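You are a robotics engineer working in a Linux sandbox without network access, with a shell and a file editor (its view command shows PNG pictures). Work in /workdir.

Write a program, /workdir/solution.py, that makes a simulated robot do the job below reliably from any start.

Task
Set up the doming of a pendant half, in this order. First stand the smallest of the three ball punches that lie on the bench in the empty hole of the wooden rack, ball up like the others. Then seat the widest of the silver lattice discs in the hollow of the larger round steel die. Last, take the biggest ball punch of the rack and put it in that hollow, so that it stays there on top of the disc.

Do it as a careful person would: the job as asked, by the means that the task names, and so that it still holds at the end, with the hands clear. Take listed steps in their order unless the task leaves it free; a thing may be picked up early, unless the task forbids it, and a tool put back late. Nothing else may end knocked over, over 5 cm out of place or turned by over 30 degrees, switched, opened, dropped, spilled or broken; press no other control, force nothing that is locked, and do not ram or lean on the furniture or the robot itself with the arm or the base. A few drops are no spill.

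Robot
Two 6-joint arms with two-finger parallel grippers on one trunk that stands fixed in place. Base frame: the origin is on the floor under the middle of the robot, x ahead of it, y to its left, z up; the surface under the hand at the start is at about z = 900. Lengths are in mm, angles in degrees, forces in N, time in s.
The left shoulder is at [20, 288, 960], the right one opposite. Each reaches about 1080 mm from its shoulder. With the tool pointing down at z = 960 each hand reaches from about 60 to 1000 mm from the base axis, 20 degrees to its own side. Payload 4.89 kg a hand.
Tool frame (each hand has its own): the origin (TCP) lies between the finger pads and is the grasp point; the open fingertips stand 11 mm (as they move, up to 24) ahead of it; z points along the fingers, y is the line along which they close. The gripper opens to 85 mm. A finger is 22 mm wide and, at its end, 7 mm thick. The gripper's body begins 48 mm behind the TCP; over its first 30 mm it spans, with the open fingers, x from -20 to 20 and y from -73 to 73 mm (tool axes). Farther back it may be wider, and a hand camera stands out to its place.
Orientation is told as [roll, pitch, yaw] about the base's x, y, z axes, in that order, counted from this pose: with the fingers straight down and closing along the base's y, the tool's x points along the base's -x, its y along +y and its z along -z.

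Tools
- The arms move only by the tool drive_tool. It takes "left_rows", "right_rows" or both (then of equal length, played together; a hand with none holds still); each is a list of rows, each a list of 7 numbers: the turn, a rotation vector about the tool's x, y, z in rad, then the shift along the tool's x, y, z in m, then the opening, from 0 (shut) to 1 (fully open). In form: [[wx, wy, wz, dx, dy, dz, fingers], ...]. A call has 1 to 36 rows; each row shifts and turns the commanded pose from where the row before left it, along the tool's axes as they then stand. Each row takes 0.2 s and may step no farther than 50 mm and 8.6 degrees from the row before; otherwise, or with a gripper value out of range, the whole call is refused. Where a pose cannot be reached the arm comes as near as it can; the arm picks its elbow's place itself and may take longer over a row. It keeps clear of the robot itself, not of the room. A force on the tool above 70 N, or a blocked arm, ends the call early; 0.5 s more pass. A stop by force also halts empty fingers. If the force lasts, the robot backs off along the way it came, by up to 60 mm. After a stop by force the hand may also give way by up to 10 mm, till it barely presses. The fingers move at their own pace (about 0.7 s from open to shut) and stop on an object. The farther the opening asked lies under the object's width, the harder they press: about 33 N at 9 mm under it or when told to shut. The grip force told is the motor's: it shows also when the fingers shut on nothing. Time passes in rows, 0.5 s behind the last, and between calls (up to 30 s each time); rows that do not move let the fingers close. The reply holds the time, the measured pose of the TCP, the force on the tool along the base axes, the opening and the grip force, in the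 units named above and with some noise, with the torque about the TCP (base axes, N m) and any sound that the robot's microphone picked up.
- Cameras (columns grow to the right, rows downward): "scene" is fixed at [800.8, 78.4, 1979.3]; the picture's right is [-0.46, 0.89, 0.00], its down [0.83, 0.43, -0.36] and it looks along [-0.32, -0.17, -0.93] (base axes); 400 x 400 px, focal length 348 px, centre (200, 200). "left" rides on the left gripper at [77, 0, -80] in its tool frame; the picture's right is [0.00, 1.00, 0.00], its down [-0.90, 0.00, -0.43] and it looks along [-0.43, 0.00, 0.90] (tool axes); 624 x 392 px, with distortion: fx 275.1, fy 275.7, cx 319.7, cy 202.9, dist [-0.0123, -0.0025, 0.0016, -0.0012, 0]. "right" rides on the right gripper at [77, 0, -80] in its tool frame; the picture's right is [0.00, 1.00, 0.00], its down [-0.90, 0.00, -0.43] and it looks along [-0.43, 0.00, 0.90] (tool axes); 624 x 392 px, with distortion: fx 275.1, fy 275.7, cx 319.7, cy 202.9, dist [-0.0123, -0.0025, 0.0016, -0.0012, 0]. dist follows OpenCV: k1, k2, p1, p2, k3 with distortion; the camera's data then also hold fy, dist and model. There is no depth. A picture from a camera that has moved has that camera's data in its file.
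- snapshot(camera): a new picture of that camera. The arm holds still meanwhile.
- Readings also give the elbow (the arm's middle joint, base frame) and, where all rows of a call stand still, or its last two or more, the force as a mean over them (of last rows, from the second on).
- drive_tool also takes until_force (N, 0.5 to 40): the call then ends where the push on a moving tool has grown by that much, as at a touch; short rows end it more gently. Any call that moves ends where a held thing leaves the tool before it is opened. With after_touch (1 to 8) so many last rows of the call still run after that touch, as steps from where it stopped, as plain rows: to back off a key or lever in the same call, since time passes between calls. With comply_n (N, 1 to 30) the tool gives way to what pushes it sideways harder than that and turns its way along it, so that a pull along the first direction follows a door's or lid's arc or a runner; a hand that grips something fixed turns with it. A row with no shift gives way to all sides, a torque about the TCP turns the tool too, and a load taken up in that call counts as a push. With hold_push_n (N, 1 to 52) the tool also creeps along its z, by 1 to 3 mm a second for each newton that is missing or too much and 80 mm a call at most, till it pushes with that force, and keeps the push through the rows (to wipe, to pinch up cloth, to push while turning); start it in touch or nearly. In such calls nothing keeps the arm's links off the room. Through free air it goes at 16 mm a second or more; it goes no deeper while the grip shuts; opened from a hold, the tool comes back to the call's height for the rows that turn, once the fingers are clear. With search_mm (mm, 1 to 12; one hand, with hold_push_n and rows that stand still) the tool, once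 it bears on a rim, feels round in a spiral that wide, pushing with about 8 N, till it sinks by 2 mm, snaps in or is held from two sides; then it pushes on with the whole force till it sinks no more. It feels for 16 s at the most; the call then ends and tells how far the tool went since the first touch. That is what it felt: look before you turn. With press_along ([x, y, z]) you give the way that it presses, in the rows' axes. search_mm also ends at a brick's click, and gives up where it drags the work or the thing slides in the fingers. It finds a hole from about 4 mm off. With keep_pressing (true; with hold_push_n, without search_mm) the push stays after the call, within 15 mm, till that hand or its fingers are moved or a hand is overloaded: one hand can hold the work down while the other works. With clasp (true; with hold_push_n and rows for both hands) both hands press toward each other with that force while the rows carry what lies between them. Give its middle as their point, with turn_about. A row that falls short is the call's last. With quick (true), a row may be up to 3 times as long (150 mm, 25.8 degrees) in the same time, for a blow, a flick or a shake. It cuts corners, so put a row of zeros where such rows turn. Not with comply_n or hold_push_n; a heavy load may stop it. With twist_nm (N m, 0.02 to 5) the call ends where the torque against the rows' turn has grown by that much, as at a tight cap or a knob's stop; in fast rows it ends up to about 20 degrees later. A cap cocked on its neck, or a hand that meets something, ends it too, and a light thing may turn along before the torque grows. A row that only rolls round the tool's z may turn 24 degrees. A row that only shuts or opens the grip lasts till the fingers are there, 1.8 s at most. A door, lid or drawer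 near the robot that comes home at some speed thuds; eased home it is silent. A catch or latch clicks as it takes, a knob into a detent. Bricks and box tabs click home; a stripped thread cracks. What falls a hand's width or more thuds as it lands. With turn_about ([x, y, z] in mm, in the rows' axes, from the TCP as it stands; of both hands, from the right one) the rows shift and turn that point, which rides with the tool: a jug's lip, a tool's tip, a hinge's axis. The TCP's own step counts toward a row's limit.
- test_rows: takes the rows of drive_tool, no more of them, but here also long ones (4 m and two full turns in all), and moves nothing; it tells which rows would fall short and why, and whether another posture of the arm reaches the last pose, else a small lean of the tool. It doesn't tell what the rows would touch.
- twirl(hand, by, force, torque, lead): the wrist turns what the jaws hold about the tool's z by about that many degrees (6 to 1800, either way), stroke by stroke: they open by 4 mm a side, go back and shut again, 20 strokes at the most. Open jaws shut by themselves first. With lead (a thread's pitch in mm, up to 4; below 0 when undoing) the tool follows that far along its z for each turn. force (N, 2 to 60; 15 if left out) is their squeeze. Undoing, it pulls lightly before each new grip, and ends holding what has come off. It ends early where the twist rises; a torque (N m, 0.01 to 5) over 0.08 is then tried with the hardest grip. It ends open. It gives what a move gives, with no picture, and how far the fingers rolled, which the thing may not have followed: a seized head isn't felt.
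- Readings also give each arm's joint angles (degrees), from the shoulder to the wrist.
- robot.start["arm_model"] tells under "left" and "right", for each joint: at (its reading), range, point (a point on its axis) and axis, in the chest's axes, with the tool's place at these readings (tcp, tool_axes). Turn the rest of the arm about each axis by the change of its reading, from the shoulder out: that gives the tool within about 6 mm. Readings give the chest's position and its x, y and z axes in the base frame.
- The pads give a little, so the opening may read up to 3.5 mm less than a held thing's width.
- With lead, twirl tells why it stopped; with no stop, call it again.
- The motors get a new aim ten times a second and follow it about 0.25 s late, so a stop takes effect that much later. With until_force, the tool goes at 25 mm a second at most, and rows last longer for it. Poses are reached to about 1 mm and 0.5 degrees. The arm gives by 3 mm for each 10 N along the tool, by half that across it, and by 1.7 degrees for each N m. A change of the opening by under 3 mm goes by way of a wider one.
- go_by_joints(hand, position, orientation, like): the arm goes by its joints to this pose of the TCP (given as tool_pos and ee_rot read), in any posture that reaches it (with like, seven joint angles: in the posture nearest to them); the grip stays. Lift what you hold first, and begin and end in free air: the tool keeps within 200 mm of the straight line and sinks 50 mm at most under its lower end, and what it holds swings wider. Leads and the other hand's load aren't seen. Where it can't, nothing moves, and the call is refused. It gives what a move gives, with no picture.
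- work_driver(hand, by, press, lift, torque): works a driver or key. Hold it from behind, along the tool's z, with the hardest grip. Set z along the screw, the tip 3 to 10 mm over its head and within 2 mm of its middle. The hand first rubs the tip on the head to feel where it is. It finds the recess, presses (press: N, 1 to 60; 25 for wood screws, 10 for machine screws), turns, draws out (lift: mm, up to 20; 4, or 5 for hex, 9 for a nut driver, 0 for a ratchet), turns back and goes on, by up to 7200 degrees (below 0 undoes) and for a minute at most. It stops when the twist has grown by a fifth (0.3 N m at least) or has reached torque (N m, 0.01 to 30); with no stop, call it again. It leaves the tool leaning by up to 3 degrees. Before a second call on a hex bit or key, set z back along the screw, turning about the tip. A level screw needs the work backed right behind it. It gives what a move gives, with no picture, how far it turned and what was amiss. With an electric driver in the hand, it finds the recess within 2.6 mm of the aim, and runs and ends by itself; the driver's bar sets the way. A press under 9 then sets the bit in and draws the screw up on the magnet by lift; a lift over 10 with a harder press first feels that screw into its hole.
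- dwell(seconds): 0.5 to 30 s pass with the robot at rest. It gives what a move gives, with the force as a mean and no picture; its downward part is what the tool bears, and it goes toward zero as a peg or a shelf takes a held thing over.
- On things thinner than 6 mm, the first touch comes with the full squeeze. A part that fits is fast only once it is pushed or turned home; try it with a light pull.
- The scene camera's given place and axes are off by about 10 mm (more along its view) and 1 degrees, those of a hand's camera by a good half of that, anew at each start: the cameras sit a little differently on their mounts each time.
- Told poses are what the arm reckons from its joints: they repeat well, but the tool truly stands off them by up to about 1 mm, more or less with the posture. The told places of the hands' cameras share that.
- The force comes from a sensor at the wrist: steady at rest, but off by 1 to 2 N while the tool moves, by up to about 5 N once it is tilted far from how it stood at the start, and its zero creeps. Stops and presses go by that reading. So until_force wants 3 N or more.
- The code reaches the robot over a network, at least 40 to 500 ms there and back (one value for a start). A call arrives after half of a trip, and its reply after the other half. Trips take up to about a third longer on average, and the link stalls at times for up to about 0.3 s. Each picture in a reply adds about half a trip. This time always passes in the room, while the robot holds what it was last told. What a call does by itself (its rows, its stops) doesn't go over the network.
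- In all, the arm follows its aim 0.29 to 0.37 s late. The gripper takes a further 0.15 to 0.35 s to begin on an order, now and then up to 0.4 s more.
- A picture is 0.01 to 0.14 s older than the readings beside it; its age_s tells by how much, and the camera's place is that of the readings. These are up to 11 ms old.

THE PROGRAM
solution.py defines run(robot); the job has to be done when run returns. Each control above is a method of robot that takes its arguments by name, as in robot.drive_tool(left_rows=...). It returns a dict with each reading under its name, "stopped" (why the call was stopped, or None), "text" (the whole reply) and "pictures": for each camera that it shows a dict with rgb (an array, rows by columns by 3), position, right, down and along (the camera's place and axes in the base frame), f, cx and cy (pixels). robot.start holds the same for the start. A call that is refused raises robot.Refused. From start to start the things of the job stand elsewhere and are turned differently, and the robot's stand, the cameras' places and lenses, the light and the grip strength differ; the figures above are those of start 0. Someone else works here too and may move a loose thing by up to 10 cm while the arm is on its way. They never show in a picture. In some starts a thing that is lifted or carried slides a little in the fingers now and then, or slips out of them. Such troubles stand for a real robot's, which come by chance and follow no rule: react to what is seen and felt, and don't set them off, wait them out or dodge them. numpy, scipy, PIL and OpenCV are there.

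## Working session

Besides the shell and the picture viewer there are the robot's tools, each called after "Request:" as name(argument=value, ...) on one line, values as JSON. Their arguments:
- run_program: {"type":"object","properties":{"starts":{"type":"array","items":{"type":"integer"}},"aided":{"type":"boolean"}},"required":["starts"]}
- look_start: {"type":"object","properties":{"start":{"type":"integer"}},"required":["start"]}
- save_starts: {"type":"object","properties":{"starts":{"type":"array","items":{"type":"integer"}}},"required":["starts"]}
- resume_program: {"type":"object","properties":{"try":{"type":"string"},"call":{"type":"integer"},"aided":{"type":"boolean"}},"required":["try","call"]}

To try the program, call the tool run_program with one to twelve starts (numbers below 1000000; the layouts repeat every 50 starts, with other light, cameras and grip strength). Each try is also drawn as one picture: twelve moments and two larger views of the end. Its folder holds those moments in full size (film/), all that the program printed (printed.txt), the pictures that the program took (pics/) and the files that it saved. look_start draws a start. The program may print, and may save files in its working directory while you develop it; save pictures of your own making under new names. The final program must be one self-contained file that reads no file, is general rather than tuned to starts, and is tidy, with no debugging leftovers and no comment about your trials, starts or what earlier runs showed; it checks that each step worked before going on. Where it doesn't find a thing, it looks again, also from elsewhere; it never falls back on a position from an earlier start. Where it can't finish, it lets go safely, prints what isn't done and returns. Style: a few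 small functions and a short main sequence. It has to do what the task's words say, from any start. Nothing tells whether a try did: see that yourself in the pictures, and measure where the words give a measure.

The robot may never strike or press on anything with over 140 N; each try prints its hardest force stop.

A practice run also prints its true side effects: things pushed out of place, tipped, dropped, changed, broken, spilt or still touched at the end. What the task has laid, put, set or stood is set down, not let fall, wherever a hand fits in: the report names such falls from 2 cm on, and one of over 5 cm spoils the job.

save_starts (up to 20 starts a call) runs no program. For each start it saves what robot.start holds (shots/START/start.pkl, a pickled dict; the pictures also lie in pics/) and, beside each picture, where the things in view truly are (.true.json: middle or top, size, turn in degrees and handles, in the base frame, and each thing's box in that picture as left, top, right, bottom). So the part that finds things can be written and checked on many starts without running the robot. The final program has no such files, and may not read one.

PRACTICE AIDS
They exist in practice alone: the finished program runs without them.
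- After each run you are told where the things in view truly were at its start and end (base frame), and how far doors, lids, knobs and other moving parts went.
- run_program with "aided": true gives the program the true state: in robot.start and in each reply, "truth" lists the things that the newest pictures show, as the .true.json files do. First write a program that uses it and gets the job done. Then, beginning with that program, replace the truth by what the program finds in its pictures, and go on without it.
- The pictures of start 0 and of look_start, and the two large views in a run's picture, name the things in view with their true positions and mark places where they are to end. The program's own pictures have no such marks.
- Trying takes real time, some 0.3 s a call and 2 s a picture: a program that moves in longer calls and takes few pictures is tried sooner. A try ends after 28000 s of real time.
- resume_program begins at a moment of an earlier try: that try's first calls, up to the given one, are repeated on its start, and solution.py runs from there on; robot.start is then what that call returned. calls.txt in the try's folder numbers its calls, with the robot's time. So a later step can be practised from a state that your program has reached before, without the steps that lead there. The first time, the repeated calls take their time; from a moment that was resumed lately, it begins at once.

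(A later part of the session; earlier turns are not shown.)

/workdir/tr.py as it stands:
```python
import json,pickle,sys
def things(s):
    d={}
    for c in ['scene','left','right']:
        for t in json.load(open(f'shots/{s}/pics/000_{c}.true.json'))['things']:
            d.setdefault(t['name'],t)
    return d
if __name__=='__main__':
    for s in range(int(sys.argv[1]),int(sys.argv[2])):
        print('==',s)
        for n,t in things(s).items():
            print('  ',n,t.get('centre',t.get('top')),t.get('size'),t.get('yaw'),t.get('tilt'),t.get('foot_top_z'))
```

```bash
cd /workdir; cat > t1.py <<'E'
from tr import *
import numpy as np
allN={}
for s in range(50):
    d=things(s)
    g=lambda n: (d[n].get('centre',d[n].get('top')) if n in d else None)
    r=np.array(g('small ball punch')[:2])+[130,220]
    def rel(n):
        return (np.array(g(n)[:2])-r).astype(int).tolist() if n in d else None
    print(s,'org',r,'rack',rel('punch rack'),d.get('punch rack',{}).get('yaw'),'punch',d['small ball punch']['yaw'],'disc',rel('part-formed pendant half'),g('part-formed pendant half'),'Ldie',rel('large doming die'),g('large doming die'),'Mdie',rel('medium doming die'),'hole',rel('second rack hole'),'med',rel('medium ball punch'))
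    for n,t in d.items():
        if g(n) is not None: allN.setdefault(n,[]).append((s,tuple(rel(n)),t.get('size'),t.get('yaw'),t.get('tilt'),t.get('foot_top_z')))
for n,v in allN.items():
    print(n,len(v),sorted(set(x[1] for x in v))[:6],set(tuple(x[2]) if x[2] else None for x in v), v[0][3:])
E
python3 t1.py
```

```text
0 org [560. 320.] rack [0, 0] -90.0 punch -90.0 disc [-70, -552] [490.0, -232.0, 902.0] Ldie [290, -570] [850.0, -250.0, 937.0] Mdie [0, -300] hole [0, -52] med [0, -104]
1 org [510. 320.] rack [0, 0] -90.0 punch -90.0 disc [-2, -511] [508.0, -191.0, 902.0] Ldie [290, -570] [800.0, -250.0, 937.0] Mdie [0, -300] hole [0, -52] med [0, -104]
2 org [560. 270.] rack [0, 0] -90.0 punch -90.0 disc [94, -424] [654.0, -154.0, 902.0] Ldie [290, -570] [850.0, -300.0, 937.0] Mdie [0, -300] hole [0, -52] med [0, -104]
3 org [560. 270.] rack [0, 0] -90.0 punch -90.0 disc [120, -579] [680.0, -309.0, 902.0] Ldie [290, -570] [850.0, -300.0, 937.0] Mdie [0, -300] hole [0, -52] med [0, -104]
4 org [610. 320.] rack [0, 0] -90.0 punch -90.0 disc [-31, -460] [579.0, -140.0, 902.0] Ldie [290, -570] [900.0, -250.0, 937.0] Mdie [0, -300] hole [0, -52] med [0, -104]
5 org [510. 370.] rack [0, 0] -90.0 punch -90.0 disc [63, -550] [573.0, -180.0, 902.0] Ldie [290, -570] [800.0, -200.0, 937.0] Mdie [0, -300] hole [0, -52] med [0, -104]
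6 org [610. 320.] rack None None punch -90.0 disc [-66, -447] [544.0, -127.0, 902.0] Ldie [65, -576] [675.0, -256.0, 937.0] Mdie [0, -300] hole [0, -52] med [0, -104]
7 org [560. 320.] rack [0, 0] -90.0 punch -90.0 disc [31, -510] [591.0, -190.0, 902.0] Ldie [290, -570] [850.0, -250.0, 937.0] Mdie [0, -300] hole [0, -52] med [0, -104]
8 org [610. 370.] rack [0, 0] -90.0 punch -90.0 disc [-65, -588] [545.0, -218.0, 902.0] Ldie [290, -570] [900.0, -200.0, 937.0] Mdie [0, -300] hole [0, -52] med [0, -104]
9 org [510. 320.] rack [0, 0] -90.0 punch -90.0 disc [-35, -439] [475.0, -119.0, 902.0] Ldie [290, -570] [800.0, -250.0, 937.0] Mdie [0, -300] hole [0, -52] med [0, -104]
10 org [610. 370.] rack [0, 0] -90.0 punch -90.0 disc [-14, -455] [596.0, -85.0, 902.0] Ldie [290, -570] [900.0, -200.0, 937.0] Mdie [0, -300] hole [0, -52] med [0, -104]
11 org [560. 320.] rack [0, 0] -90.0 punch -90.0 disc [52, -453] [612.0, -133.0, 902.0] Ldie [92, -681] [652.0, -361.0, 937.0] Mdie [0, -300] hole [0, -52] med [0, -104]
12 org [610. 320.] rack None None punch -90.0 disc [104, -489] [714.0, -169.0, 902.0] Ldie [290, -570] [900.0, -250.0, 937.0] Mdie [0, -300] hole [0, -52] med [0, -104]
13 org [510. 320.] rack [0, 0] -90.0 punch -90.0 disc [61, -469] [571.0, -149.0, 902.0] Ldie [83, -665] [593.0, -345.0, 937.0] Mdie [0, -300] hole [0, -52] med [0, -104]
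14 org [610. 370.] rack [0, 0] -90.0 punch -90.0 disc [33, -511] [643.0, -141.0, 902.0] Ldie [290, -570] [900.0, -200.0, 937.0] Mdie [0, -300] hole [0, -52] med [0, -104]
15 org [560. 370.] rack [0, 0] -90.0 punch -90.0 disc [-71, -417] [489.0, -47.0, 902.0] Ldie [290, -570] [850.0, -200.0, 937.0] Mdie [0, -300] hole [0, -52] med [0, -104]
16 org [560. 320.] rack [0, 0] -90.0 punch -90.0 disc [40, -464] [600.0, -144.0, 902.0] Ldie [290, -570] [850.0, -250.0, 937.0] Mdie [0, -300] hole [0, -52] med [0, -104]
17 org [510. 320.] rack [0, 0] -90.0 punch -90.0 disc [68, -711] [578.0, -391.0, 902.0] Ldie [290, -570] [800.0, -250.0, 937.0] Mdie [0, -300] hole [0, -52] med [0, -104]
18 org [560. 370.] rack [0, 0] -90.0 punch -90.0 disc [-29, -578] [531.0, -208.0, 902.0] Ldie [119, -672] [679.0, -302.0, 937.0] Mdie [0, -300] hole [0, -52] med [0, -104]
19 org [510. 320.] rack [0, 0] -90.0 punch -90.0 disc [42, -663] [552.0, -343.0, 902.0] Ldie [290, -570] [800.0, -250.0, 937.0] Mdie [0, -300] hole [0, -52] med [0, -104]
20 org [610. 320.] rack [0, 0] -90.0 punch -90.0 disc [80, -527] [690.0, -207.0, 902.0] Ldie [290, -570] [900.0, -250.0, 937.0] Mdie [0, -300] hole [0, -52] med [0, -104]
21 org [510. 320.] rack [0, 0] -90.0 punch -90.0 disc [-52, -628] [458.0, -308.0, 902.0] Ldie [290, -570] [800.0, -250.0, 937.0] Mdie [0, -300] hole [0, -52] med [0, -104]
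22 org [610. 320.] rack None None punch -90.0 disc [50, -443] [660.0, -123.0, 902.0] Ldie [122, -681] [732.0, -361.0, 937.0] Mdie None hole [0, -52] med [0, -104]
23 org [560. 370.] rack [0, 0] -90.0 punch -90.0 disc [107, -649] [667.0, -279.0, 902.0] Ldie [290, -570] [850.0, -200.0, 937.0] Mdie [0, -300] hole [0, -52] med [0, -104]
24 org [560. 370.] rack [0, 0] -90.0 punch -90.0 disc [99, -599] [659.0, -229.0, 902.0] Ldie [290, -570] [850.0, -200.0, 937.0] Mdie [0, -300] hole [0, -52] med [0, -104]
25 org [510. 370.] rack [0, 0] -90.0 punch -90.0 disc [-31, -412] [479.0, -42.0, 902.0] Ldie [99, -628] [609.0, -258.0, 937.0] Mdie [0, -300] hole [0, -52] med [0, -104]
26 org [510. 320.] rack [0, 0] -90.0 punch -90.0 disc [-73, -640] [437.0, -320.0, 902.0] Ldie [290, -570] [800.0, -250.0, 937.0] Mdie [0, -300] hole [0, -52] med [0, -104]
27 org [610. 320.] rack None None punch -90.0 disc [64, -565] [674.0, -245.0, 902.0] Ldie [290, -570] [900.0, -250.0, 937.0] Mdie [0, -300] hole [0, -52] med [0, -104]
28 org [560. 370.] rack [0, 0] -90.0 punch -90.0 disc [23, -537] [583.0, -167.0, 902.0] Ldie [290, -570] [850.0, -200.0, 937.0] Mdie [0, -300] hole [0, -52] med [0, -104]
29 org [560. 370.] rack [0, 0] -90.0 punch -90.0 disc [91, -469] [651.0, -99.0, 902.0] Ldie [290, -570] [850.0, -200.0, 937.0] Mdie [0, -300] hole [0, -52] med [0, -104]
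30 org [510. 320.] rack [0, 0] -90.0 punch -90.0 disc [81, -718] [591.0, -398.0, 902.0] Ldie [290, -570] [800.0, -250.0, 937.0] Mdie [0, -300] hole [0, -52] med [0, -104]
31 org [560. 370.] rack None None punch -90.0 disc [67, -591] [627.0, -221.0, 902.0] Ldie [290, -570] [850.0, -200.0, 937.0] Mdie [0, -300] hole [0, -52] med [0, -104]
32 org [610. 320.] rack [0, 0] -90.0 punch -90.0 disc [93, -571] [703.0, -251.0, 902.0] Ldie [290, -570] [900.0, -250.0, 937.0] Mdie [0, -300] hole [0, -52] med [0, -104]
33 org [610. 270.] rack None None punch -90.0 disc [-48, -534] [562.0, -264.0, 902.0] Ldie [290, -570] [900.0, -300.0, 937.0] Mdie [0, -300] hole [0, -52] med [0, -104]
34 org [560. 320.] rack [0, 0] -90.0 punch -90.0 disc [72, -715] [632.0, -395.0, 902.0] Ldie [57, -595] [617.0, -275.0, 937.0] Mdie [0, -300] hole [0, -52] med [0, -104]
35 org [560. 270.] rack [0, 0] -90.0 punch -90.0 disc [-35, -573] [525.0, -303.0, 902.0] Ldie [75, -576] [635.0, -306.0, 937.0] Mdie [0, -300] hole [0, -52] med [0, -104]
36 org [510. 270.] rack None None punch -90.0 disc [108, -561] [618.0, -291.0, 902.0] Ldie [290, -570] [800.0, -300.0, 937.0] Mdie [0, -300] hole [0, -52] med [0, -104]
37 org [560. 370.] rack None None punch -90.0 disc [46, -643] [606.0, -273.0, 902.0] Ldie [290, -570] [850.0, -200.0, 937.0] Mdie [0, -300] hole [0, -52] med [0, -104]
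38 org [560. 270.] rack None None punch -90.0 disc [59, -720] [619.0, -450.0, 902.0] Ldie [290, -570] [850.0, -300.0, 937.0] Mdie None hole [0, -52] med [0, -104]
39 org [510. 320.] rack [0, 0] -90.0 punch -90.0 disc [-16, -475] [494.0, -155.0, 902.0] Ldie [290, -570] [800.0, -250.0, 937.0] Mdie [0, -300] hole [0, -52] med [0, -104]
40 org [610. 320.] rack None None punch -90.0 disc [-14, -673] [596.0, -353.0, 902.0] Ldie [290, -570] [900.0, -250.0, 937.0] Mdie [0, -300] hole [0, -52] med [0, -104]
41 org [610. 320.] rack None None punch -90.0 disc [110, -469] [720.0, -149.0, 902.0] Ldie [290, -570] [900.0, -250.0, 937.0] Mdie [0, -300] hole [0, -52] med [0, -104]
42 org [560. 320.] rack [0, 0] -90.0 punch -90.0 disc [0, -617] [560.0, -297.0, 902.0] Ldie [87, -585] [647.0, -265.0, 937.0] Mdie [0, -300] hole [0, -52] med [0, -104]
43 org [560. 370.] rack [0, 0] -90.0 punch -90.0 disc [121, -586] [681.0, -216.0, 902.0] Ldie [290, -570] [850.0, -200.0, 937.0] Mdie [0, -300] hole [0, -52] med [0, -104]
44 org [610. 320.] rack [0, 0] -90.0 punch -90.0 disc [35, -627] [645.0, -307.0, 902.0] Ldie [75, -514] [685.0, -194.0, 937.0] Mdie [0, -300] hole [0, -52] med [0, -104]
45 org [610. 370.] rack [0, 0] -90.0 punch -90.0 disc [61, -609] [671.0, -239.0, 902.0] Ldie [290, -570] [900.0, -200.0, 937.0] Mdie [0, -300] hole [0, -52] med [0, -104]
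46 org [560. 320.] rack [0, 0] -90.0 punch -90.0 disc [-24, -680] [536.0, -360.0, 902.0] Ldie [290, -570] [850.0, -250.0, 937.0] Mdie [0, -300] hole [0, -52] med [0, -104]
47 org [560. 320.] rack [0, 0] -90.0 punch -90.0 disc [57, -419] [617.0, -99.0, 902.0] Ldie [290, -570] [850.0, -250.0, 937.0] Mdie [0, -300] hole [0, -52] med [0, -104]
48 org [560. 270.] rack [0, 0] -90.0 punch -90.0 disc [68, -642] [628.0, -372.0, 902.0] Ldie [290, -570] [850.0, -300.0, 937.0] Mdie [0, -300] hole [0, -52] med [0, -104]
49 org [610. 370.] rack [0, 0] -90.0 punch -90.0 disc [91, -454] [701.0, -84.0, 902.0] Ldie [74, -633] [684.0, -263.0, 937.0] Mdie [0, -300] hole [0, -52] med [0, -104]
small ball punch 50 [(-130, -220)] {(25.0, 25.0, 90.0)} (-90.0, 94, [895.0, 926.0])
second rack hole 50 [(0, -52)] {(16.0, 16.0)} (-90.0, None, None)
part-formed pendant half 50 [(-73, -640), (-71, -417), (-70, -552), (-66, -447), (-65, -588), (-52, -628)] {(41.0, 41.0, 5.0)} (83.0, 0, [900.0, 905.0])
large doming die hollow 50 [(57, -595), (65, -576), (74, -633), (75, -576), (75, -514), (83, -665)] {(47.0, 47.0)} (-90.0, None, None)
medium ball punch 50 [(0, -104)] {(32.0, 32.0, 94.0)} (-90.0, 180, [908.0, 1002.0])
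large doming die 50 [(57, -595), (65, -576), (74, -633), (75, -576), (75, -514), (83, -665)] {(111.0, 111.0, 74.0)} (-90.0, 0, [900.0, 974.0])
smaller ball punch 45 [(0, 0)] {(20.0, 20.0, 88.0)} (-90.0, 180, [908.0, 996.0])
medium doming die 48 [(0, -300)] {(87.0, 87.0, 52.0)} (-90.0, 0, [900.0, 952.0])
slim ball punch 40 [(0, 52)] {(16.0, 16.0, 86.0)} (-90.0, 180, [908.0, 994.0])
punch rack 39 [(0, 0)] {(270.0, 60.0, 40.0)} (-90.0, 0, [900.0, 940.0])
binding wire spool 29 [(0, -795)] {(33.0, 33.0, 50.0)} (-90.0, 0, [900.0, 950.0])
smallest ball punch 31 [(0, 104)] {(12.0, 12.0, 84.0)} (-90.0, 180, [908.0, 992.0])
chain-nose pliers handle 23 [(176, -515)] {None} (None, None, None)
blued steel bar 21 [(176, -462), (176, -461)] {(62.0, 15.0, 15.0)} (89.0, 0, [900.0, 915.0])
chain-nose pliers 17 [(204, -516)] {(142.0, 24.0, 9.0)} (-76.0, 0, [900.0, 909.0])
hand file 10 [(70, -895)] {(250.0, 22.0, 22.0)} (-86.0, 0, [900.0, 922.0])
rawhide mallet 20 [(154, 10), (155, 10)] {(258.0, 72.0, 37.0)} (-82.0, 2, [891.0, 938.0])
fineness stamp 5 [(250, 18), (250, 19)] {(7.0, 7.0, 70.0)} (-84.0, 90, [900.0, 907.0])
steel bench block 8 [(265, -70)] {(100.0, 100.0, 20.0)} (-84.0, 0, [900.0, 920.0])
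swage block 9 [(222, -441)] {(69.0, 15.0, 53.0)} (173.0, 0, [900.0, 953.0])
finished pendant half 7 [(222, -639)] {(41.0, 41.0, 8.0)} (-80.0, 180, [900.0, 908.0])
abrasive sheet 6 [(232, -277)] {None} (None, None, None)
kitchen scale tare button 2 [(273, 78)] {None} (None, None, None)
silver ring 6 [(-17, -883), (7, -883)] {(21.0, 18.0, 5.0), (21.0, 19.0, 5.0)} (-90.0, 0, [904.0, 909.0])
parts dish 2 [(-5, -900)] {(104.0, 99.0, 18.0)} (-90.0, 0, [900.0, 918.0])
```

View /workdir/pics/sc0.png

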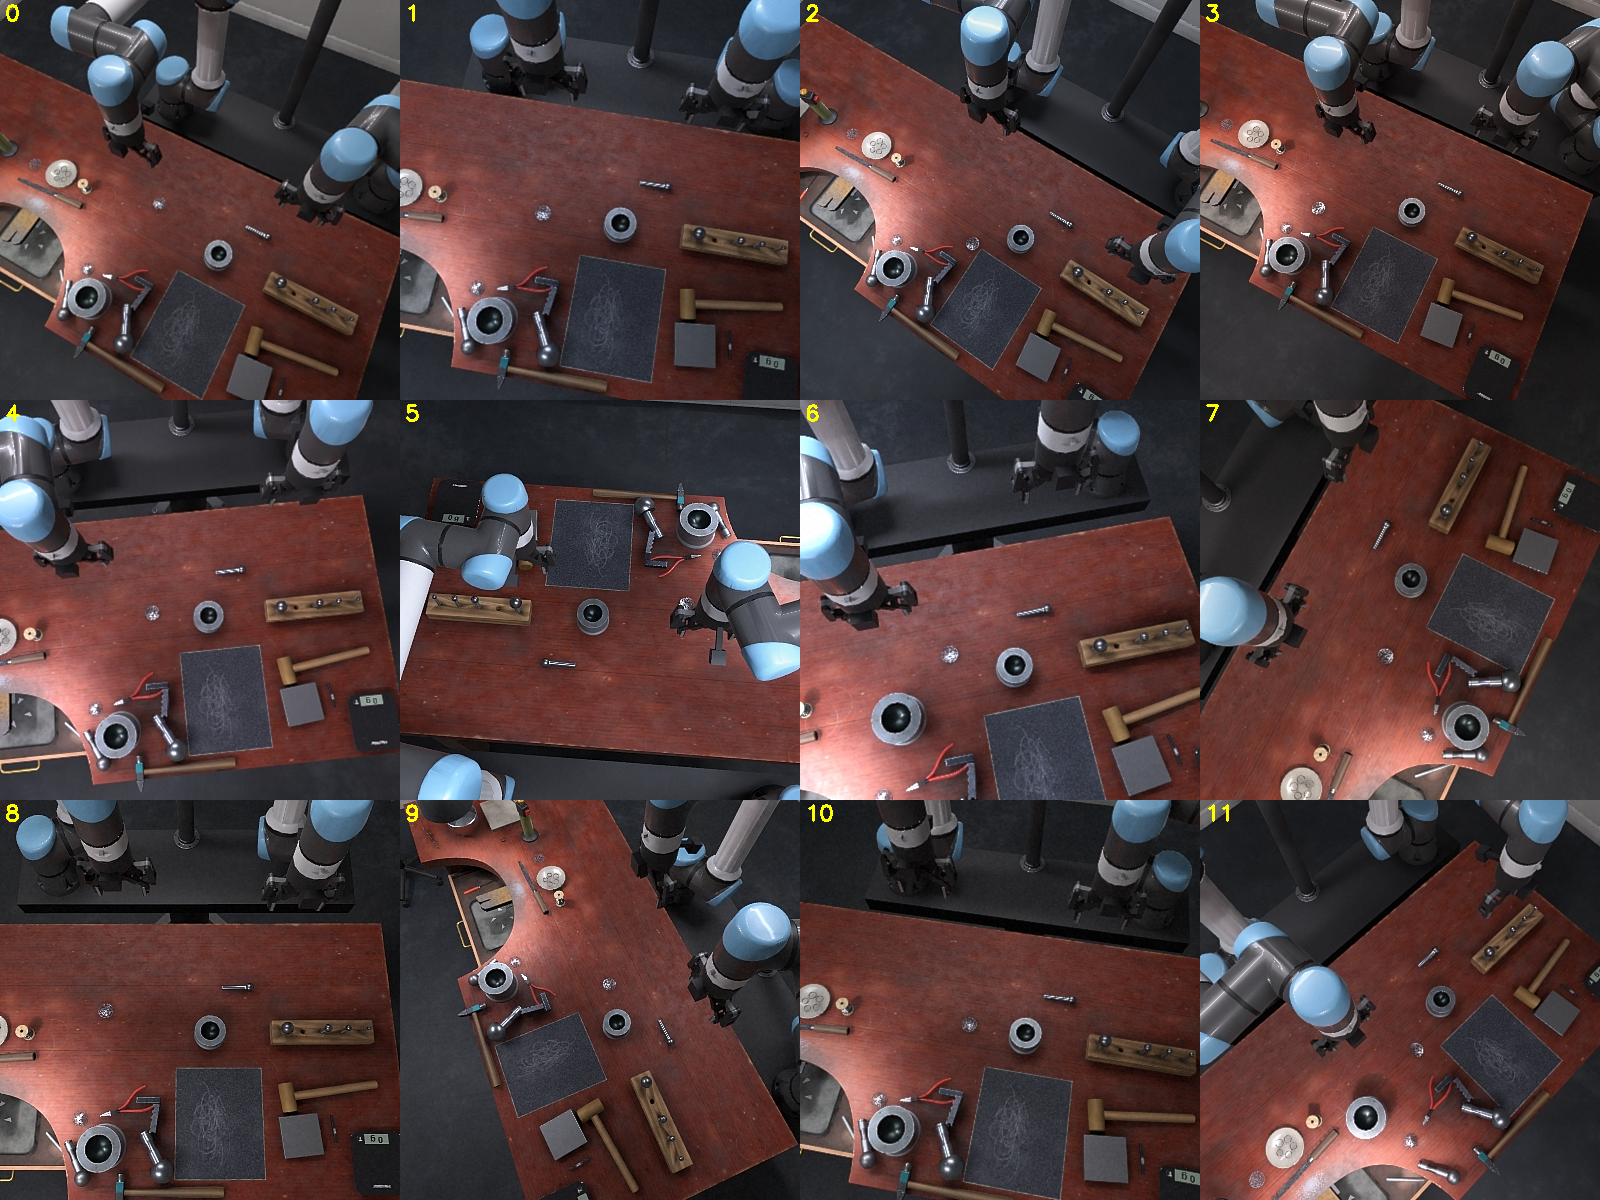

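View /workdir/pics/r0.png

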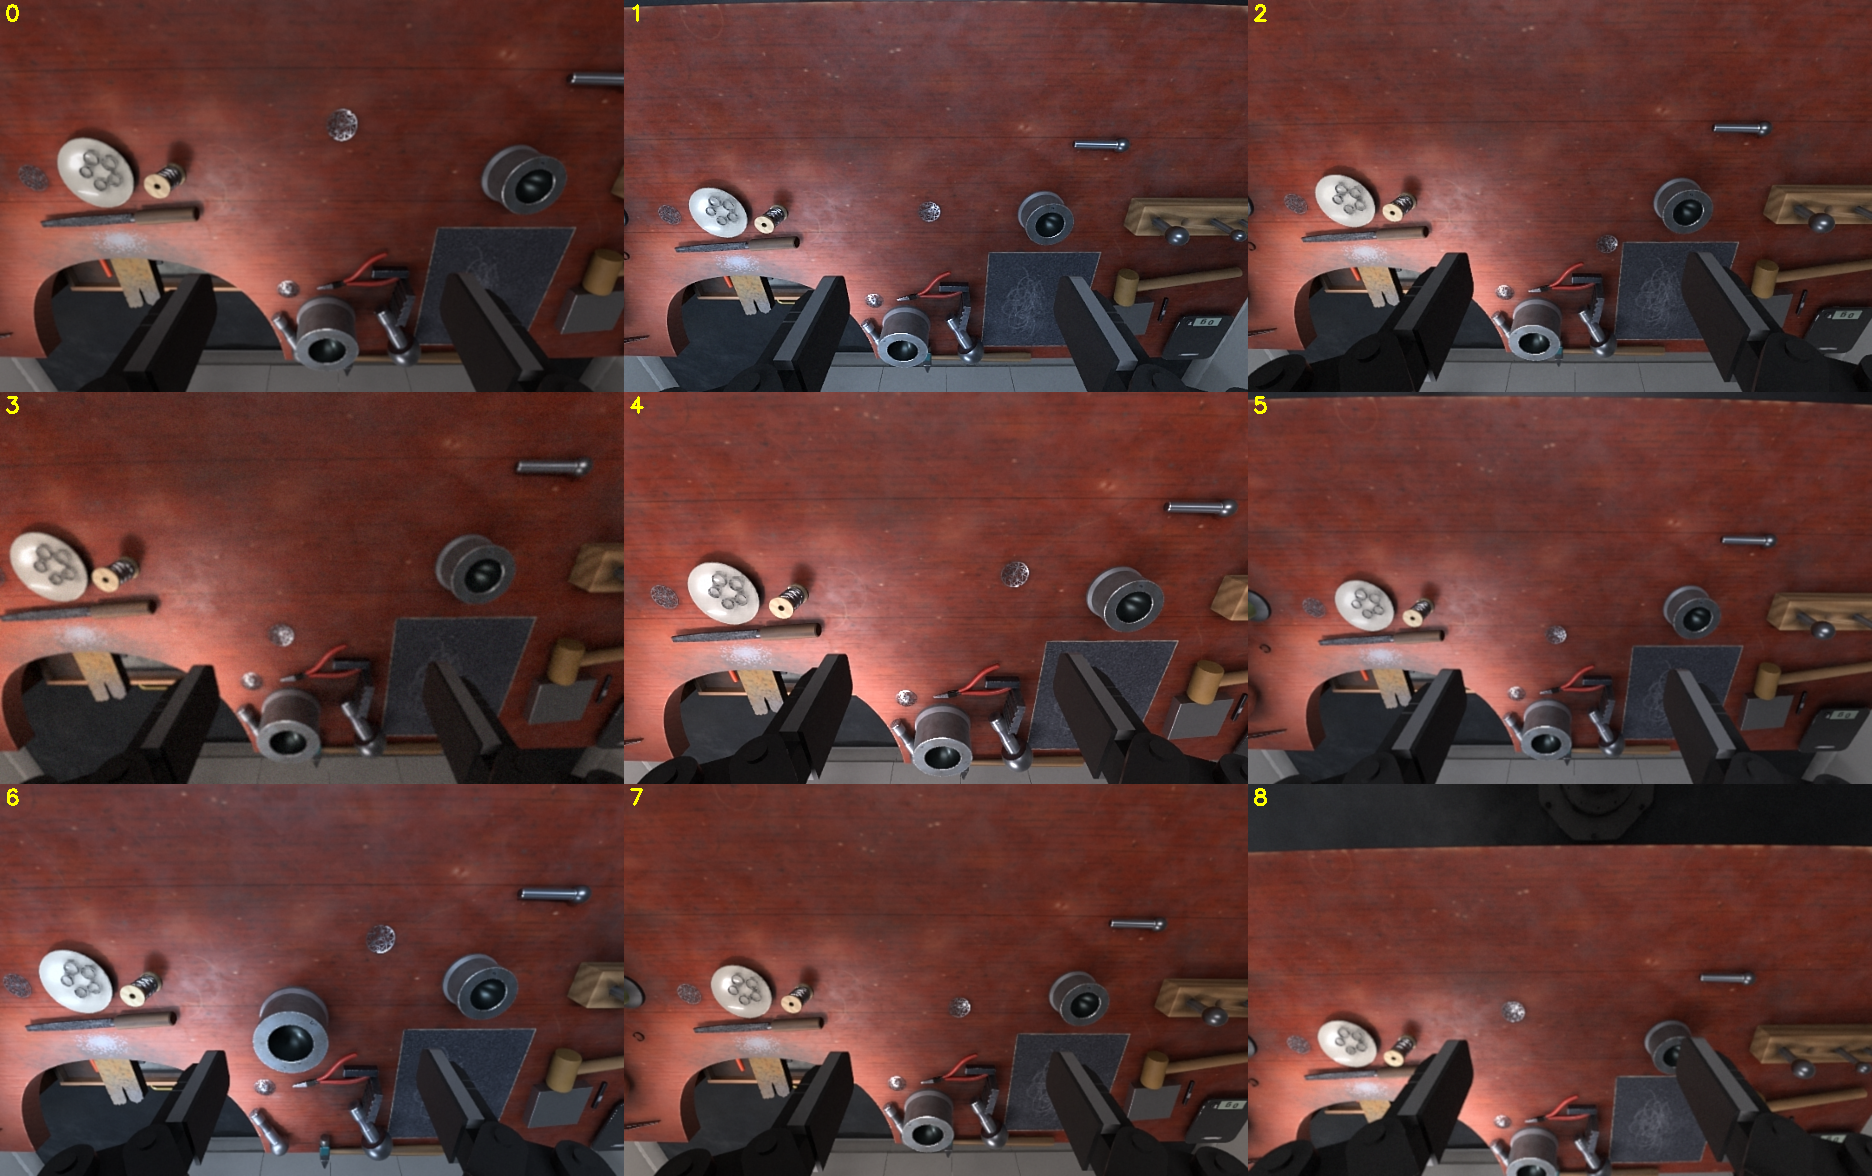

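View /workdir/pics/l0.png

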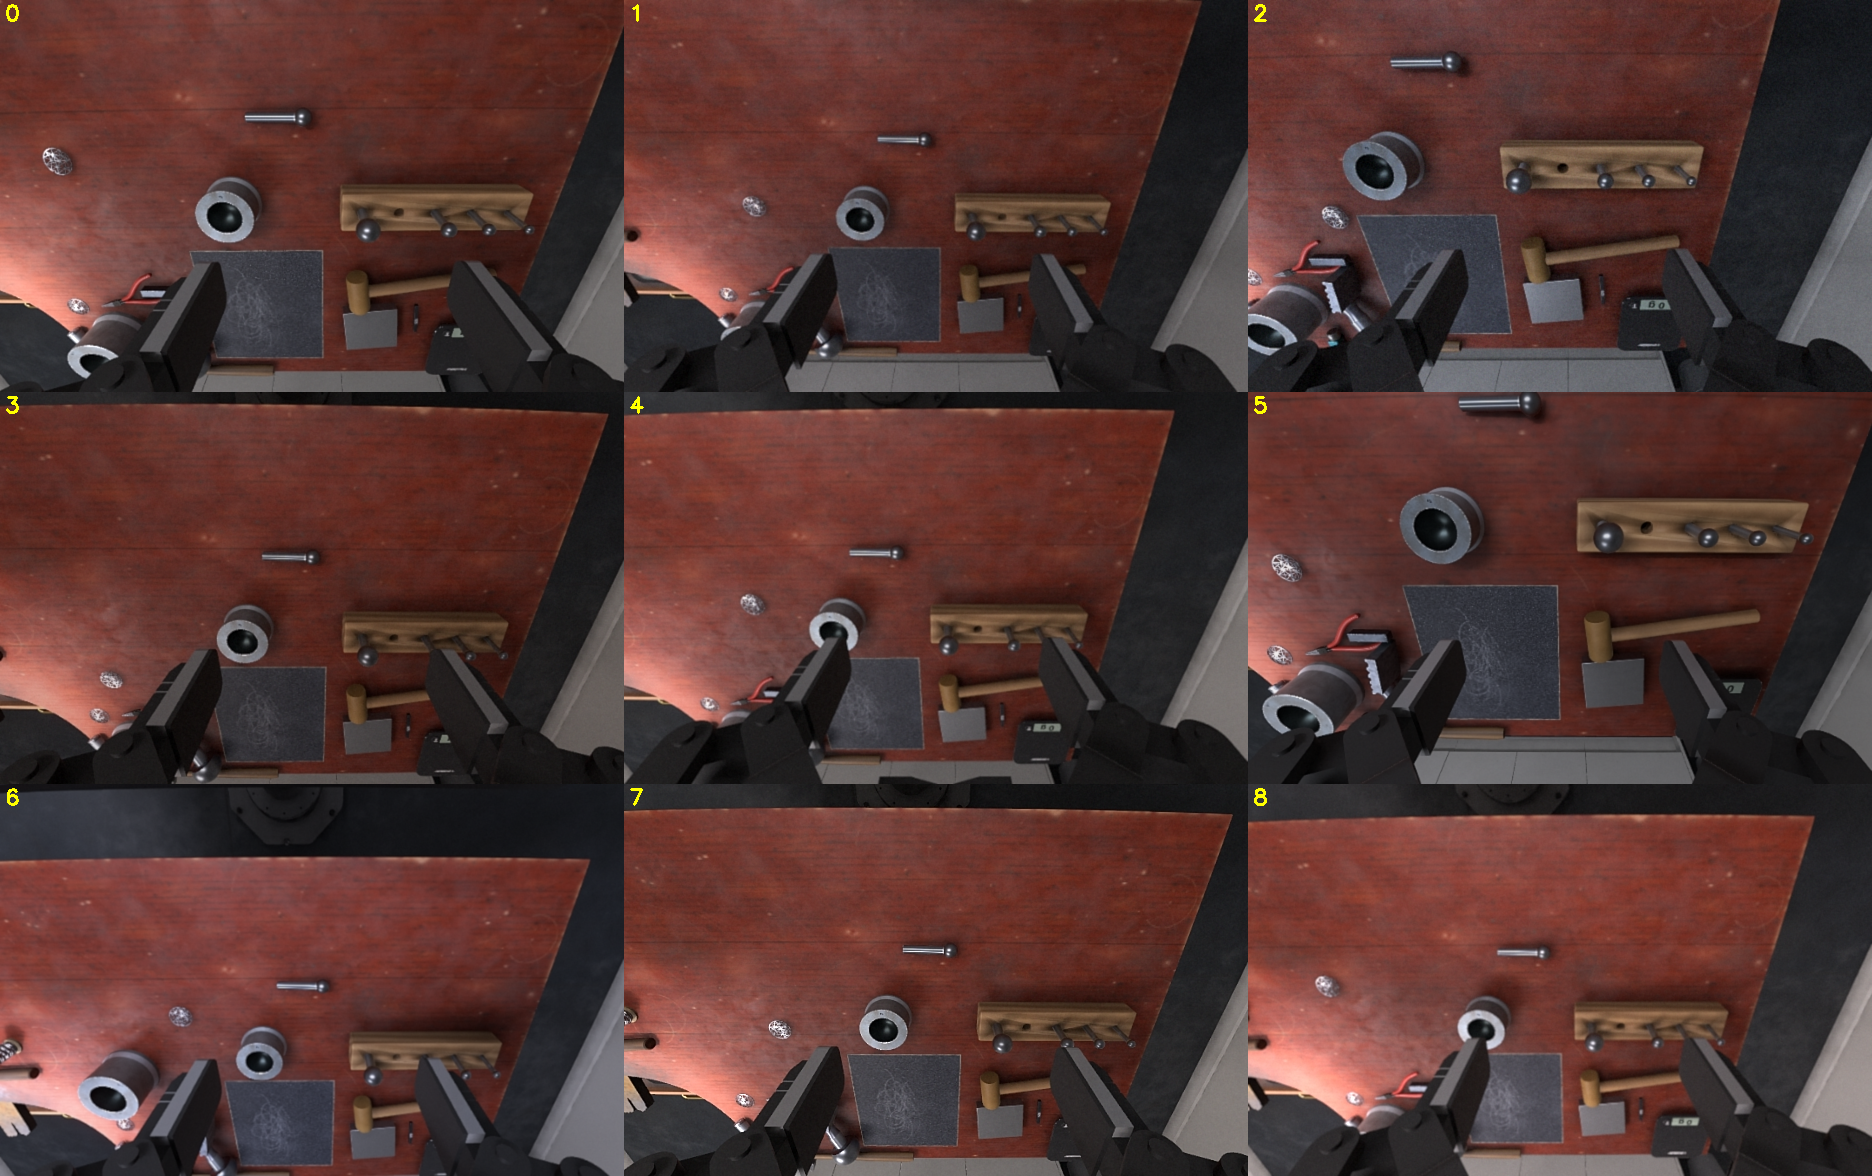

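```bash
cd /workdir; python3 -c "
import pickle,numpy as np
for s in range(0,50):
    d=pickle.load(open(f'shots/{s}/start.pkl','rb'))
    p=d['pictures']
    print(s,d['left_tool_pos'],d['right_tool_pos'],d['left_ee_rot'],d['chest position'],p['scene']['position'],p['scene']['f'],p['left']['f'],p['left']['cx'],p['left']['cy'],p['left']['rgb'].shape,p['left']['dist'],p['right']['f'])
" | cut -c1-260
```

```text
0 [445.8, 161.9, 1220.6] [497.0, -258.2, 1216.5] [0.0, 0.0, 0.0] [-0.1, 0.1, 960.0] [ 800.8   78.4 1979.3] 348.1 275.1 319.7 202.9 (392, 624, 3) [-0.0123 -0.0025  0.0016 -0.0012  0.    ] 275.1
1 [354.8, 157.5, 1281.1] [353.6, -158.8, 1289.9] [0.0, 0.0, 0.0] [-0.1, 0.0, 959.9] [ 730.7    3.1 1989.1] 409.5 275.1 319.7 202.9 (392, 624, 3) [-0.0123 -0.0025  0.0016 -0.0012  0.    ] 275.1
2 [513.3, 223.2, 1211.3] [419.1, -222.6, 1280.9] [0.1, 0.0, 0.0] [0.0, 0.1, 960.0] [ 729.    21.4 2001.5] 337.0 275.1 319.7 202.9 (392, 624, 3) [-0.0123 -0.0025  0.0016 -0.0012  0.    ] 275.1
3 [377.1, 91.1, 1242.7] [505.4, -242.7, 1207.8] [0.0, 0.0, 0.0] [-0.2, -0.1, 960.1] [ 774.8   24.3 1993.8] 343.7 275.1 319.7 202.9 (392, 624, 3) [-0.0123 -0.0025  0.0016 -0.0012  0.    ] 275.1
4 [425.1, 210.0, 1258.7] [505.3, -242.4, 1211.7] [0.0, 0.0, 0.0] [0.0, 0.1, 960.1] [ 760.   -16.  2005.4] 381.8 275.1 319.7 202.9 (392, 624, 3) [-0.0123 -0.0025  0.0016 -0.0012  0.    ] 275.1
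5 [514.5, 222.0, 1185.8] [353.6, -159.9, 1287.2] [0.1, 0.0, -0.1] [0.0, -0.0, 960.1] [ -14.2   24.  2264.7] 549.5 275.1 319.7 202.9 (392, 624, 3) [-0.0123 -0.0025  0.0016 -0.0012  0.    ] 275.1
6 [367.1, 125.6, 1258.5] [518.3, -214.0, 1204.4] [-0.1, -0.1, 0.0] [0.2, 0.0, 960.0] [ 774.8  -46.8 1892.3] 415.9 275.1 319.7 202.9 (392, 624, 3) [-0.0123 -0.0025  0.0016 -0.0012  0.    ] 275.1
7 [367.9, 122.5, 1267.2] [420.1, -219.5, 1275.9] [-0.1, 0.1, 0.0] [-0.1, 0.1, 960.0] [ 602.7 -176.1 2004.4] 417.5 275.1 319.7 202.9 (392, 624, 3) [-0.0123 -0.0025  0.0016 -0.0012  0.    ] 275.1
8 [413.5, 232.5, 1269.5] [370.6, -116.6, 1253.5] [0.0, 0.0, 0.0] [-0.2, 0.0, 960.0] [ 812.5   34.6 1994. ] 407.0 275.1 319.7 202.9 (392, 624, 3) [-0.0123 -0.0025  0.0016 -0.0012  0.    ] 275.1
9 [366.9, 127.7, 1270.8] [354.3, -155.7, 1290.9] [0.0, 0.1, 0.0] [-0.2, 0.0, 960.0] [ 646.2  267.  1957.5] 357.0 275.1 319.7 202.9 (392, 624, 3) [-0.0123 -0.0025  0.0016 -0.0012  0.    ] 275.1
10 [435.0, 188.5, 1230.9] [435.5, -186.6, 1256.1] [0.0, 0.0, 0.0] [-0.0, -0.0, 960.0] [ 962.6   69.2 1942.1] 406.3 275.1 319.7 202.9 (392, 624, 3) [-0.0123 -0.0025  0.0016 -0.0012  0.    ] 275.1
11 [514.1, 222.8, 1201.7] [504.4, -245.1, 1218.7] [0.0, 0.0, -0.1] [-0.1, 0.1, 959.8] [ 685.3 -245.3 1964.1] 359.3 275.1 319.7 202.9 (392, 624, 3) [-0.0123 -0.0025  0.0016 -0.0012  0.    ] 275.1
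12 [363.0, 137.8, 1261.1] [367.7, -123.7, 1255.3] [0.0, -0.1, 0.0] [0.0, -0.0, 960.1] [ 743.  -137.4 2000. ] 347.3 275.1 319.7 202.9 (392, 624, 3) [-0.0123 -0.0025  0.0016 -0.0012  0.    ] 275.1
13 [517.5, 216.7, 1190.7] [433.0, -193.2, 1260.3] [0.0, 0.0, 0.0] [-0.0, 0.0, 960.1] [ 683.4 -110.4 1953. ] 423.5 275.1 319.7 202.9 (392, 624, 3) [-0.0123 -0.0025  0.0016 -0.0012  0.    ] 275.1
14 [498.4, 257.3, 1237.5] [447.2, -155.4, 1226.1] [0.1, 0.0, 0.0] [-0.1, 0.1, 960.1] [ 935.1   65.5 1953.9] 407.6 275.1 319.7 202.9 (392, 624, 3) [-0.0123 -0.0025  0.0016 -0.0012  0.    ] 275.1
15 [413.4, 232.8, 1285.9] [452.2, -145.8, 1192.9] [0.0, 0.0, 0.0] [-0.1, -0.2, 960.0] [ 899.2  142.3 1941.8] 383.5 275.1 319.7 202.9 (392, 624, 3) [-0.0123 -0.0025  0.0016 -0.0012  0.    ] 275.1
16 [523.5, 199.6, 1195.0] [366.0, -128.5, 1272.3] [0.0, 0.1, -0.1] [0.0, 0.1, 960.2] [ 842.4  179.3 1948.5] 362.8 275.1 319.7 202.9 (392, 624, 3) [-0.0123 -0.0025  0.0016 -0.0012  0.    ] 275.1
17 [443.3, 169.7, 1220.5] [492.1, -268.3, 1199.1] [0.0, 0.0, 0.0] [-0.1, -0.0, 959.9] [ 819.2  -41.8 2299.1] 546.2 275.1 319.7 202.9 (392, 624, 3) [-0.0123 -0.0025  0.0016 -0.0012  0.    ] 275.1
18 [498.3, 256.6, 1191.9] [448.9, -153.6, 1219.9] [-0.1, 0.0, 0.0] [0.0, -0.1, 960.1] [ 682.7  -42.1 1979.6] 393.0 275.1 319.7 202.9 (392, 624, 3) [-0.0123 -0.0025  0.0016 -0.0012  0.    ] 275.1
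19 [449.5, 152.5, 1205.8] [487.5, -276.3, 1236.9] [-0.1, 0.0, 0.0] [0.0, 0.1, 959.7] [ 916.1  -56.9 2280.6] 537.0 275.1 319.7 202.9 (392, 624, 3) [-0.0123 -0.0025  0.0016 -0.0012  0.    ] 275.1
20 [532.6, 174.1, 1190.2] [419.4, -220.7, 1272.3] [0.0, 0.0, -0.1] [0.0, 0.1, 960.1] [ 912.5  116.1 1953.2] 346.7 275.1 319.7 202.9 (392, 624, 3) [-0.0123 -0.0025  0.0016 -0.0012  0.    ] 275.1
21 [367.9, 122.9, 1292.0] [430.3, -199.6, 1264.0] [0.0, 0.0, 0.0] [-0.1, -0.1, 960.1] [ 624.7   56.4 2000.8] 325.5 275.1 319.7 202.9 (392, 624, 3) [-0.0123 -0.0025  0.0016 -0.0012  0.    ] 275.1
22 [357.9, 149.9, 1276.2] [341.9, -183.5, 1293.0] [0.0, 0.0, 0.0] [0.0, 0.1, 959.9] [ 843.6  -85.5 1957.5] 373.6 275.1 319.7 202.9 (392, 624, 3) [-0.0123 -0.0025  0.0016 -0.0012  0.    ] 275.1
23 [524.0, 199.2, 1196.4] [454.4, -134.6, 1199.3] [0.0, 0.0, 0.0] [0.1, 0.1, 959.9] [ 655.9 -168.  1981.3] 346.9 275.1 319.7 202.9 (392, 624, 3) [-0.0123 -0.0025  0.0016 -0.0012  0.    ] 275.1
24 [437.6, 181.9, 1261.4] [369.4, -120.2, 1277.3] [0.0, 0.0, 0.0] [0.0, -0.0, 960.0] [ 657.3   90.4 2011.4] 337.2 275.1 319.7 202.9 (392, 624, 3) [-0.0123 -0.0025  0.0016 -0.0012  0.    ] 275.1
25 [430.4, 199.2, 1266.7] [356.6, -153.0, 1274.2] [0.0, 0.0, 0.0] [0.0, -0.2, 959.9] [ 874.9   70.9 2233. ] 549.5 275.1 319.7 202.9 (392, 624, 3) [-0.0123 -0.0025  0.0016 -0.0012  0.    ] 275.1
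26 [448.1, 154.9, 1217.0] [410.8, -237.0, 1264.5] [0.0, 0.0, 0.0] [-0.1, -0.0, 959.8] [ 535.9 -239.8 1985.5] 407.7 275.1 319.7 202.9 (392, 624, 3) [-0.0123 -0.0025  0.0016 -0.0012  0.    ] 275.1
27 [364.5, 132.7, 1286.6] [422.9, -213.9, 1246.9] [0.0, 0.0, 0.0] [-0.0, -0.1, 960.1] [ 784.8  -12.4 2000.7] 447.7 275.1 319.7 202.9 (392, 624, 3) [-0.0123 -0.0025  0.0016 -0.0012  0.    ] 275.1
28 [431.3, 197.5, 1256.9] [428.1, -204.4, 1258.7] [0.0, 0.0, 0.0] [0.1, -0.0, 959.9] [ 762.4  -45.9 1990.3] 361.6 275.1 319.7 202.9 (392, 624, 3) [-0.0123 -0.0025  0.0016 -0.0012  0.    ] 275.1
29 [441.7, 172.9, 1252.5] [448.5, -154.6, 1224.3] [-0.1, 0.0, 0.0] [-0.1, -0.0, 960.1] [ 634.    -3.  2015.2] 292.0 275.1 319.7 202.9 (392, 624, 3) [-0.0123 -0.0025  0.0016 -0.0012  0.    ] 275.1
30 [442.7, 169.9, 1213.6] [472.3, -302.0, 1224.8] [0.0, 0.0, 0.0] [-0.0, -0.0, 960.1] [ 522.5 -233.3 1974.4] 375.8 275.1 319.7 202.9 (392, 624, 3) [-0.0123 -0.0025  0.0016 -0.0012  0.    ] 275.1
31 [359.1, 145.7, 1288.4] [517.9, -214.9, 1202.4] [0.0, 0.0, 0.0] [-0.2, 0.2, 959.9] [ 834.8   44.5 1972.9] 430.7 275.1 319.7 202.9 (392, 624, 3) [-0.0123 -0.0025  0.0016 -0.0012  0.    ] 275.1
32 [443.7, 168.5, 1234.3] [521.6, -205.3, 1187.3] [0.0, 0.0, 0.0] [0.0, -0.0, 959.9] [ 845.5  -84.5 1982.8] 354.8 275.1 319.7 202.9 (392, 624, 3) [-0.0123 -0.0025  0.0016 -0.0012  0.    ] 275.1
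33 [374.0, 102.5, 1287.6] [492.9, -267.0, 1186.6] [0.0, 0.0, 0.0] [0.1, -0.1, 959.8] [ 618.4  315.5 1947.3] 374.0 275.1 319.7 202.9 (392, 624, 3) [-0.0123 -0.0025  0.0016 -0.0012  0.    ] 275.1
34 [372.7, 106.1, 1236.0] [497.7, -329.6, 1242.6] [0.0, 0.0, -0.1] [0.0, -0.1, 960.0] [ 703.    37.  1957.7] 344.5 275.1 319.7 202.9 (392, 624, 3) [-0.0123 -0.0025  0.0016 -0.0012  0.    ] 275.1
35 [447.3, 157.8, 1232.4] [422.8, -213.8, 1273.9] [0.0, 0.0, 0.0] [0.0, 0.1, 959.9] [ 491.  -229.1 1943.3] 389.7 275.1 319.7 202.9 (392, 624, 3) [-0.0123 -0.0025  0.0016 -0.0012  0.    ] 275.1
36 [373.8, 103.4, 1273.3] [473.6, -300.2, 1199.9] [0.0, 0.0, 0.0] [-0.1, 0.0, 960.2] [ 745.5  -92.  1991.1] 373.7 275.1 319.7 202.9 (392, 624, 3) [-0.0123 -0.0025  0.0016 -0.0012  0.    ] 275.1
37 [367.4, 125.3, 1259.9] [526.4, -192.7, 1190.0] [0.0, 0.0, 0.0] [-0.1, -0.0, 960.2] [ 773.8  122.1 1970.6] 341.7 275.1 319.7 202.9 (392, 624, 3) [-0.0123 -0.0025  0.0016 -0.0012  0.    ] 275.1
38 [383.9, 57.1, 1247.4] [556.3, -415.4, 1185.2] [0.0, 0.0, 0.0] [-0.1, -0.1, 959.9] [ 715.  -173.7 1974.5] 344.0 275.1 319.7 202.9 (392, 624, 3) [-0.0123 -0.0025  0.0016 -0.0012  0.    ] 275.1
39 [441.6, 172.5, 1231.1] [346.4, -174.3, 1292.2] [0.0, 0.0, 0.0] [0.1, -0.1, 960.1] [ 188.8   13.7 1968.4] 380.5 275.1 319.7 202.9 (392, 624, 3) [-0.0123 -0.0025  0.0016 -0.0012  0.    ] 275.1
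40 [374.6, 101.6, 1251.3] [410.3, -238.2, 1281.3] [0.0, 0.0, 0.0] [0.0, 0.0, 959.9] [ 6.7070e+02 -1.0000e+00  1.9975e+03] 332.6 275.1 319.7 202.9 (392, 624, 3) [-0.0123 -0.0025  0.0016 -0.0012  0.    ] 275.1
41 [371.9, 111.0, 1289.1] [451.2, -147.4, 1218.6] [0.0, 0.0, 0.0] [-0.1, -0.1, 960.1] [ 682.4  -55.3 2015.4] 297.2 275.1 319.7 202.9 (392, 624, 3) [-0.0123 -0.0025  0.0016 -0.0012  0.    ] 275.1
42 [512.5, 227.3, 1202.3] [427.1, -206.0, 1256.4] [0.0, 0.0, 0.0] [-0.0, 0.2, 960.0] [ 740.8 -179.2 1888.7] 386.7 275.1 319.7 202.9 (392, 624, 3) [-0.0123 -0.0025  0.0016 -0.0012  0.    ] 275.1
43 [430.3, 198.7, 1268.5] [431.1, -197.3, 1262.7] [-0.1, 0.0, 0.0] [-0.0, 0.1, 960.0] [ 311.4 -113.1 1978.5] 360.8 275.1 319.7 202.9 (392, 624, 3) [-0.0123 -0.0025  0.0016 -0.0012  0.    ] 275.1
44 [525.0, 196.3, 1206.8] [447.0, -157.8, 1235.2] [0.0, 0.0, 0.0] [0.2, -0.1, 960.1] [ 611.1 -183.6 1919.2] 392.7 275.1 319.7 202.9 (392, 624, 3) [-0.0123 -0.0025  0.0016 -0.0012  0.    ] 275.1
45 [414.1, 230.9, 1284.4] [365.1, -132.0, 1283.1] [0.0, 0.0, 0.0] [0.2, 0.1, 960.0] [ 743.6 -140.  1989.5] 341.7 275.1 319.7 202.9 (392, 624, 3) [-0.0123 -0.0025  0.0016 -0.0012  0.    ] 275.1
46 [515.6, 220.4, 1201.6] [561.5, -238.1, 1186.8] [0.0, 0.0, -0.1] [-0.0, -0.0, 959.9] [ 784.6 -116.2 1963.1] 356.9 275.1 319.7 202.9 (392, 624, 3) [-0.0123 -0.0025  0.0016 -0.0012  0.    ] 275.1
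47 [508.0, 237.0, 1217.5] [452.4, -142.0, 1227.6] [0.0, 0.0, 0.0] [-0.0, 0.0, 959.8] [ 739.2  217.  1968.9] 333.8 275.1 319.7 202.9 (392, 624, 3) [-0.0123 -0.0025  0.0016 -0.0012  0.    ] 275.1
48 [454.0, 138.2, 1197.2] [482.1, -285.8, 1215.6] [0.0, -0.1, 0.0] [-0.2, 0.0, 960.1] [ 587.4   64.7 2002.4] 339.6 275.1 319.7 202.9 (392, 624, 3) [-0.0123 -0.0025  0.0016 -0.0012  0.    ] 275.1
49 [420.9, 218.6, 1256.5] [522.0, -204.7, 1189.6] [0.0, 0.0, 0.0] [-0.2, 0.1, 960.1] [ 745.4 -153.9 2297.1] 541.3 275.1 319.7 202.9 (392, 624, 3) [-0.0123 -0.0025  0.0016 -0.0012  0.    ] 275.1
```

```bash
mkdir -p /workdir/dev; cd /workdir; cat > dev/base.py <<'E'
import numpy as np, cv2, pickle, os, time
from scipy.spatial.transform import Rotation as Rot
DOWN = np.diag([-1.0, 1.0, -1.0])
def unit(v):
    v=np.asarray(v,float); return v/np.linalg.norm(v)
def ori(roll=0,pitch=0,yaw=0):
    return Rot.from_euler('xyz',[roll,pitch,yaw],degrees=True).as_matrix()@DOWN
class Arm:
    def __init__(s,robot,side):
        s.robot,s.side=robot,side; s.r=robot.start; s.open=1.0
    @property
    def p(s): return np.array(s.r[s.side+'_tool_pos'],float)
    @property
    def R(s): return ori(*s.r[s.side+'_ee_rot'])
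    def rows(s,p,R,step=40,turn=7.5,op=None,p0=None,R0=None):
        p0=s.p if p0 is None else p0; R0=s.R if R0 is None else R0
        w=Rot.from_matrix(R0.T@R).as_rotvec()
        n=max(1,int(np.ceil(max(np.linalg.norm(p-p0)/step,np.degrees(np.linalg.norm(w))/turn))))
        out=[]
        for i in range(n):
            Ri=R0@Rot.from_rotvec(w*i/n).as_matrix()
            out.append([*map(float,w/n),*map(float,Ri.T@(p-p0)/n/1000),float(s.open if op is None else op)])
        return out
    def drive(s,rows,**k):
        for i in range(0,len(rows),36):
            s.r=s.robot.drive_tool(**{s.side+'_rows':rows[i:i+36]},**k)
            if s.r['stopped']: break
        return s.r
    def move(s,p,R=None,step=40,turn=7.5,op=None,**k):
        R=s.R if R is None else R; p=np.array(p,float)
        if op is not None: s.open=op
        s.drive(s.rows(p,R,step,turn),**k)
        print(s.side,'move',p.round(1),'err',(s.p-p).round(1),round(float(np.degrees(Rot.from_matrix(s.R.T@R).magnitude())),2),'stop',s.r['stopped'],'F',s.r[s.side+'_force'],'w',s.r[s.side+'_width'],'q',s.r[s.side+'_joint angles'],'t',s.r['time'],list(s.r.get('pictures',{})))
        return s.r
    def grip(s,mm):
        s.open=float(np.clip(mm/85,0,1)); s.drive([[0,0,0,0,0,0,s.open]])
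        print(s.side,'grip',mm,s.r[s.side+'_width'],s.r[s.side+'_grip_force'],s.r[s.side+'_force'],s.r['stopped'])
        return s.r
def truth(r):
    t=r.get('truth')
    if isinstance(t,dict): t=t.get('things',t)
    return {x['name']:x for x in t}
E
cat dev/base.py > solution.py; cat >> solution.py <<'E'
def run(robot):
    print(os.getcwd(), os.listdir('.'), [a for a in dir(robot) if a[0]!='_'])
    print(robot.start.get('truth'))
    L,Rr=Arm(robot,'left'),Arm(robot,'right')
    log=[]
    def snap(a):
        r=robot.snapshot(camera=a.side); log.append(r); return r
    r=L.move([480,100,1000],ori())
    print(r['text']); print(r.keys())
    print(snap(L)['text'])
    L.move([570,250,1040],ori()); snap(L)
    L.move([570,250,1040],ori(0,-30,0)); snap(L)
    L.move([500,250,1150],ori())
    Rr.move([500,-232,960],ori()); snap(Rr)
    Rr.move([500,-232,1100],ori())
    Rr.move([850,-250,1030],ori(0,0,0)); snap(Rr)
    Rr.move([850,-250,1030],ori(0,30,0)); snap(Rr)
    Rr.move([780,-370,1030],ori(0,0,0)); snap(Rr)
    Rr.move([560,-670,1030],ori(0,0,0)); snap(Rr)
    pickle.dump(log,open('log.pkl','wb'))
E
```

```text
(no output)
```

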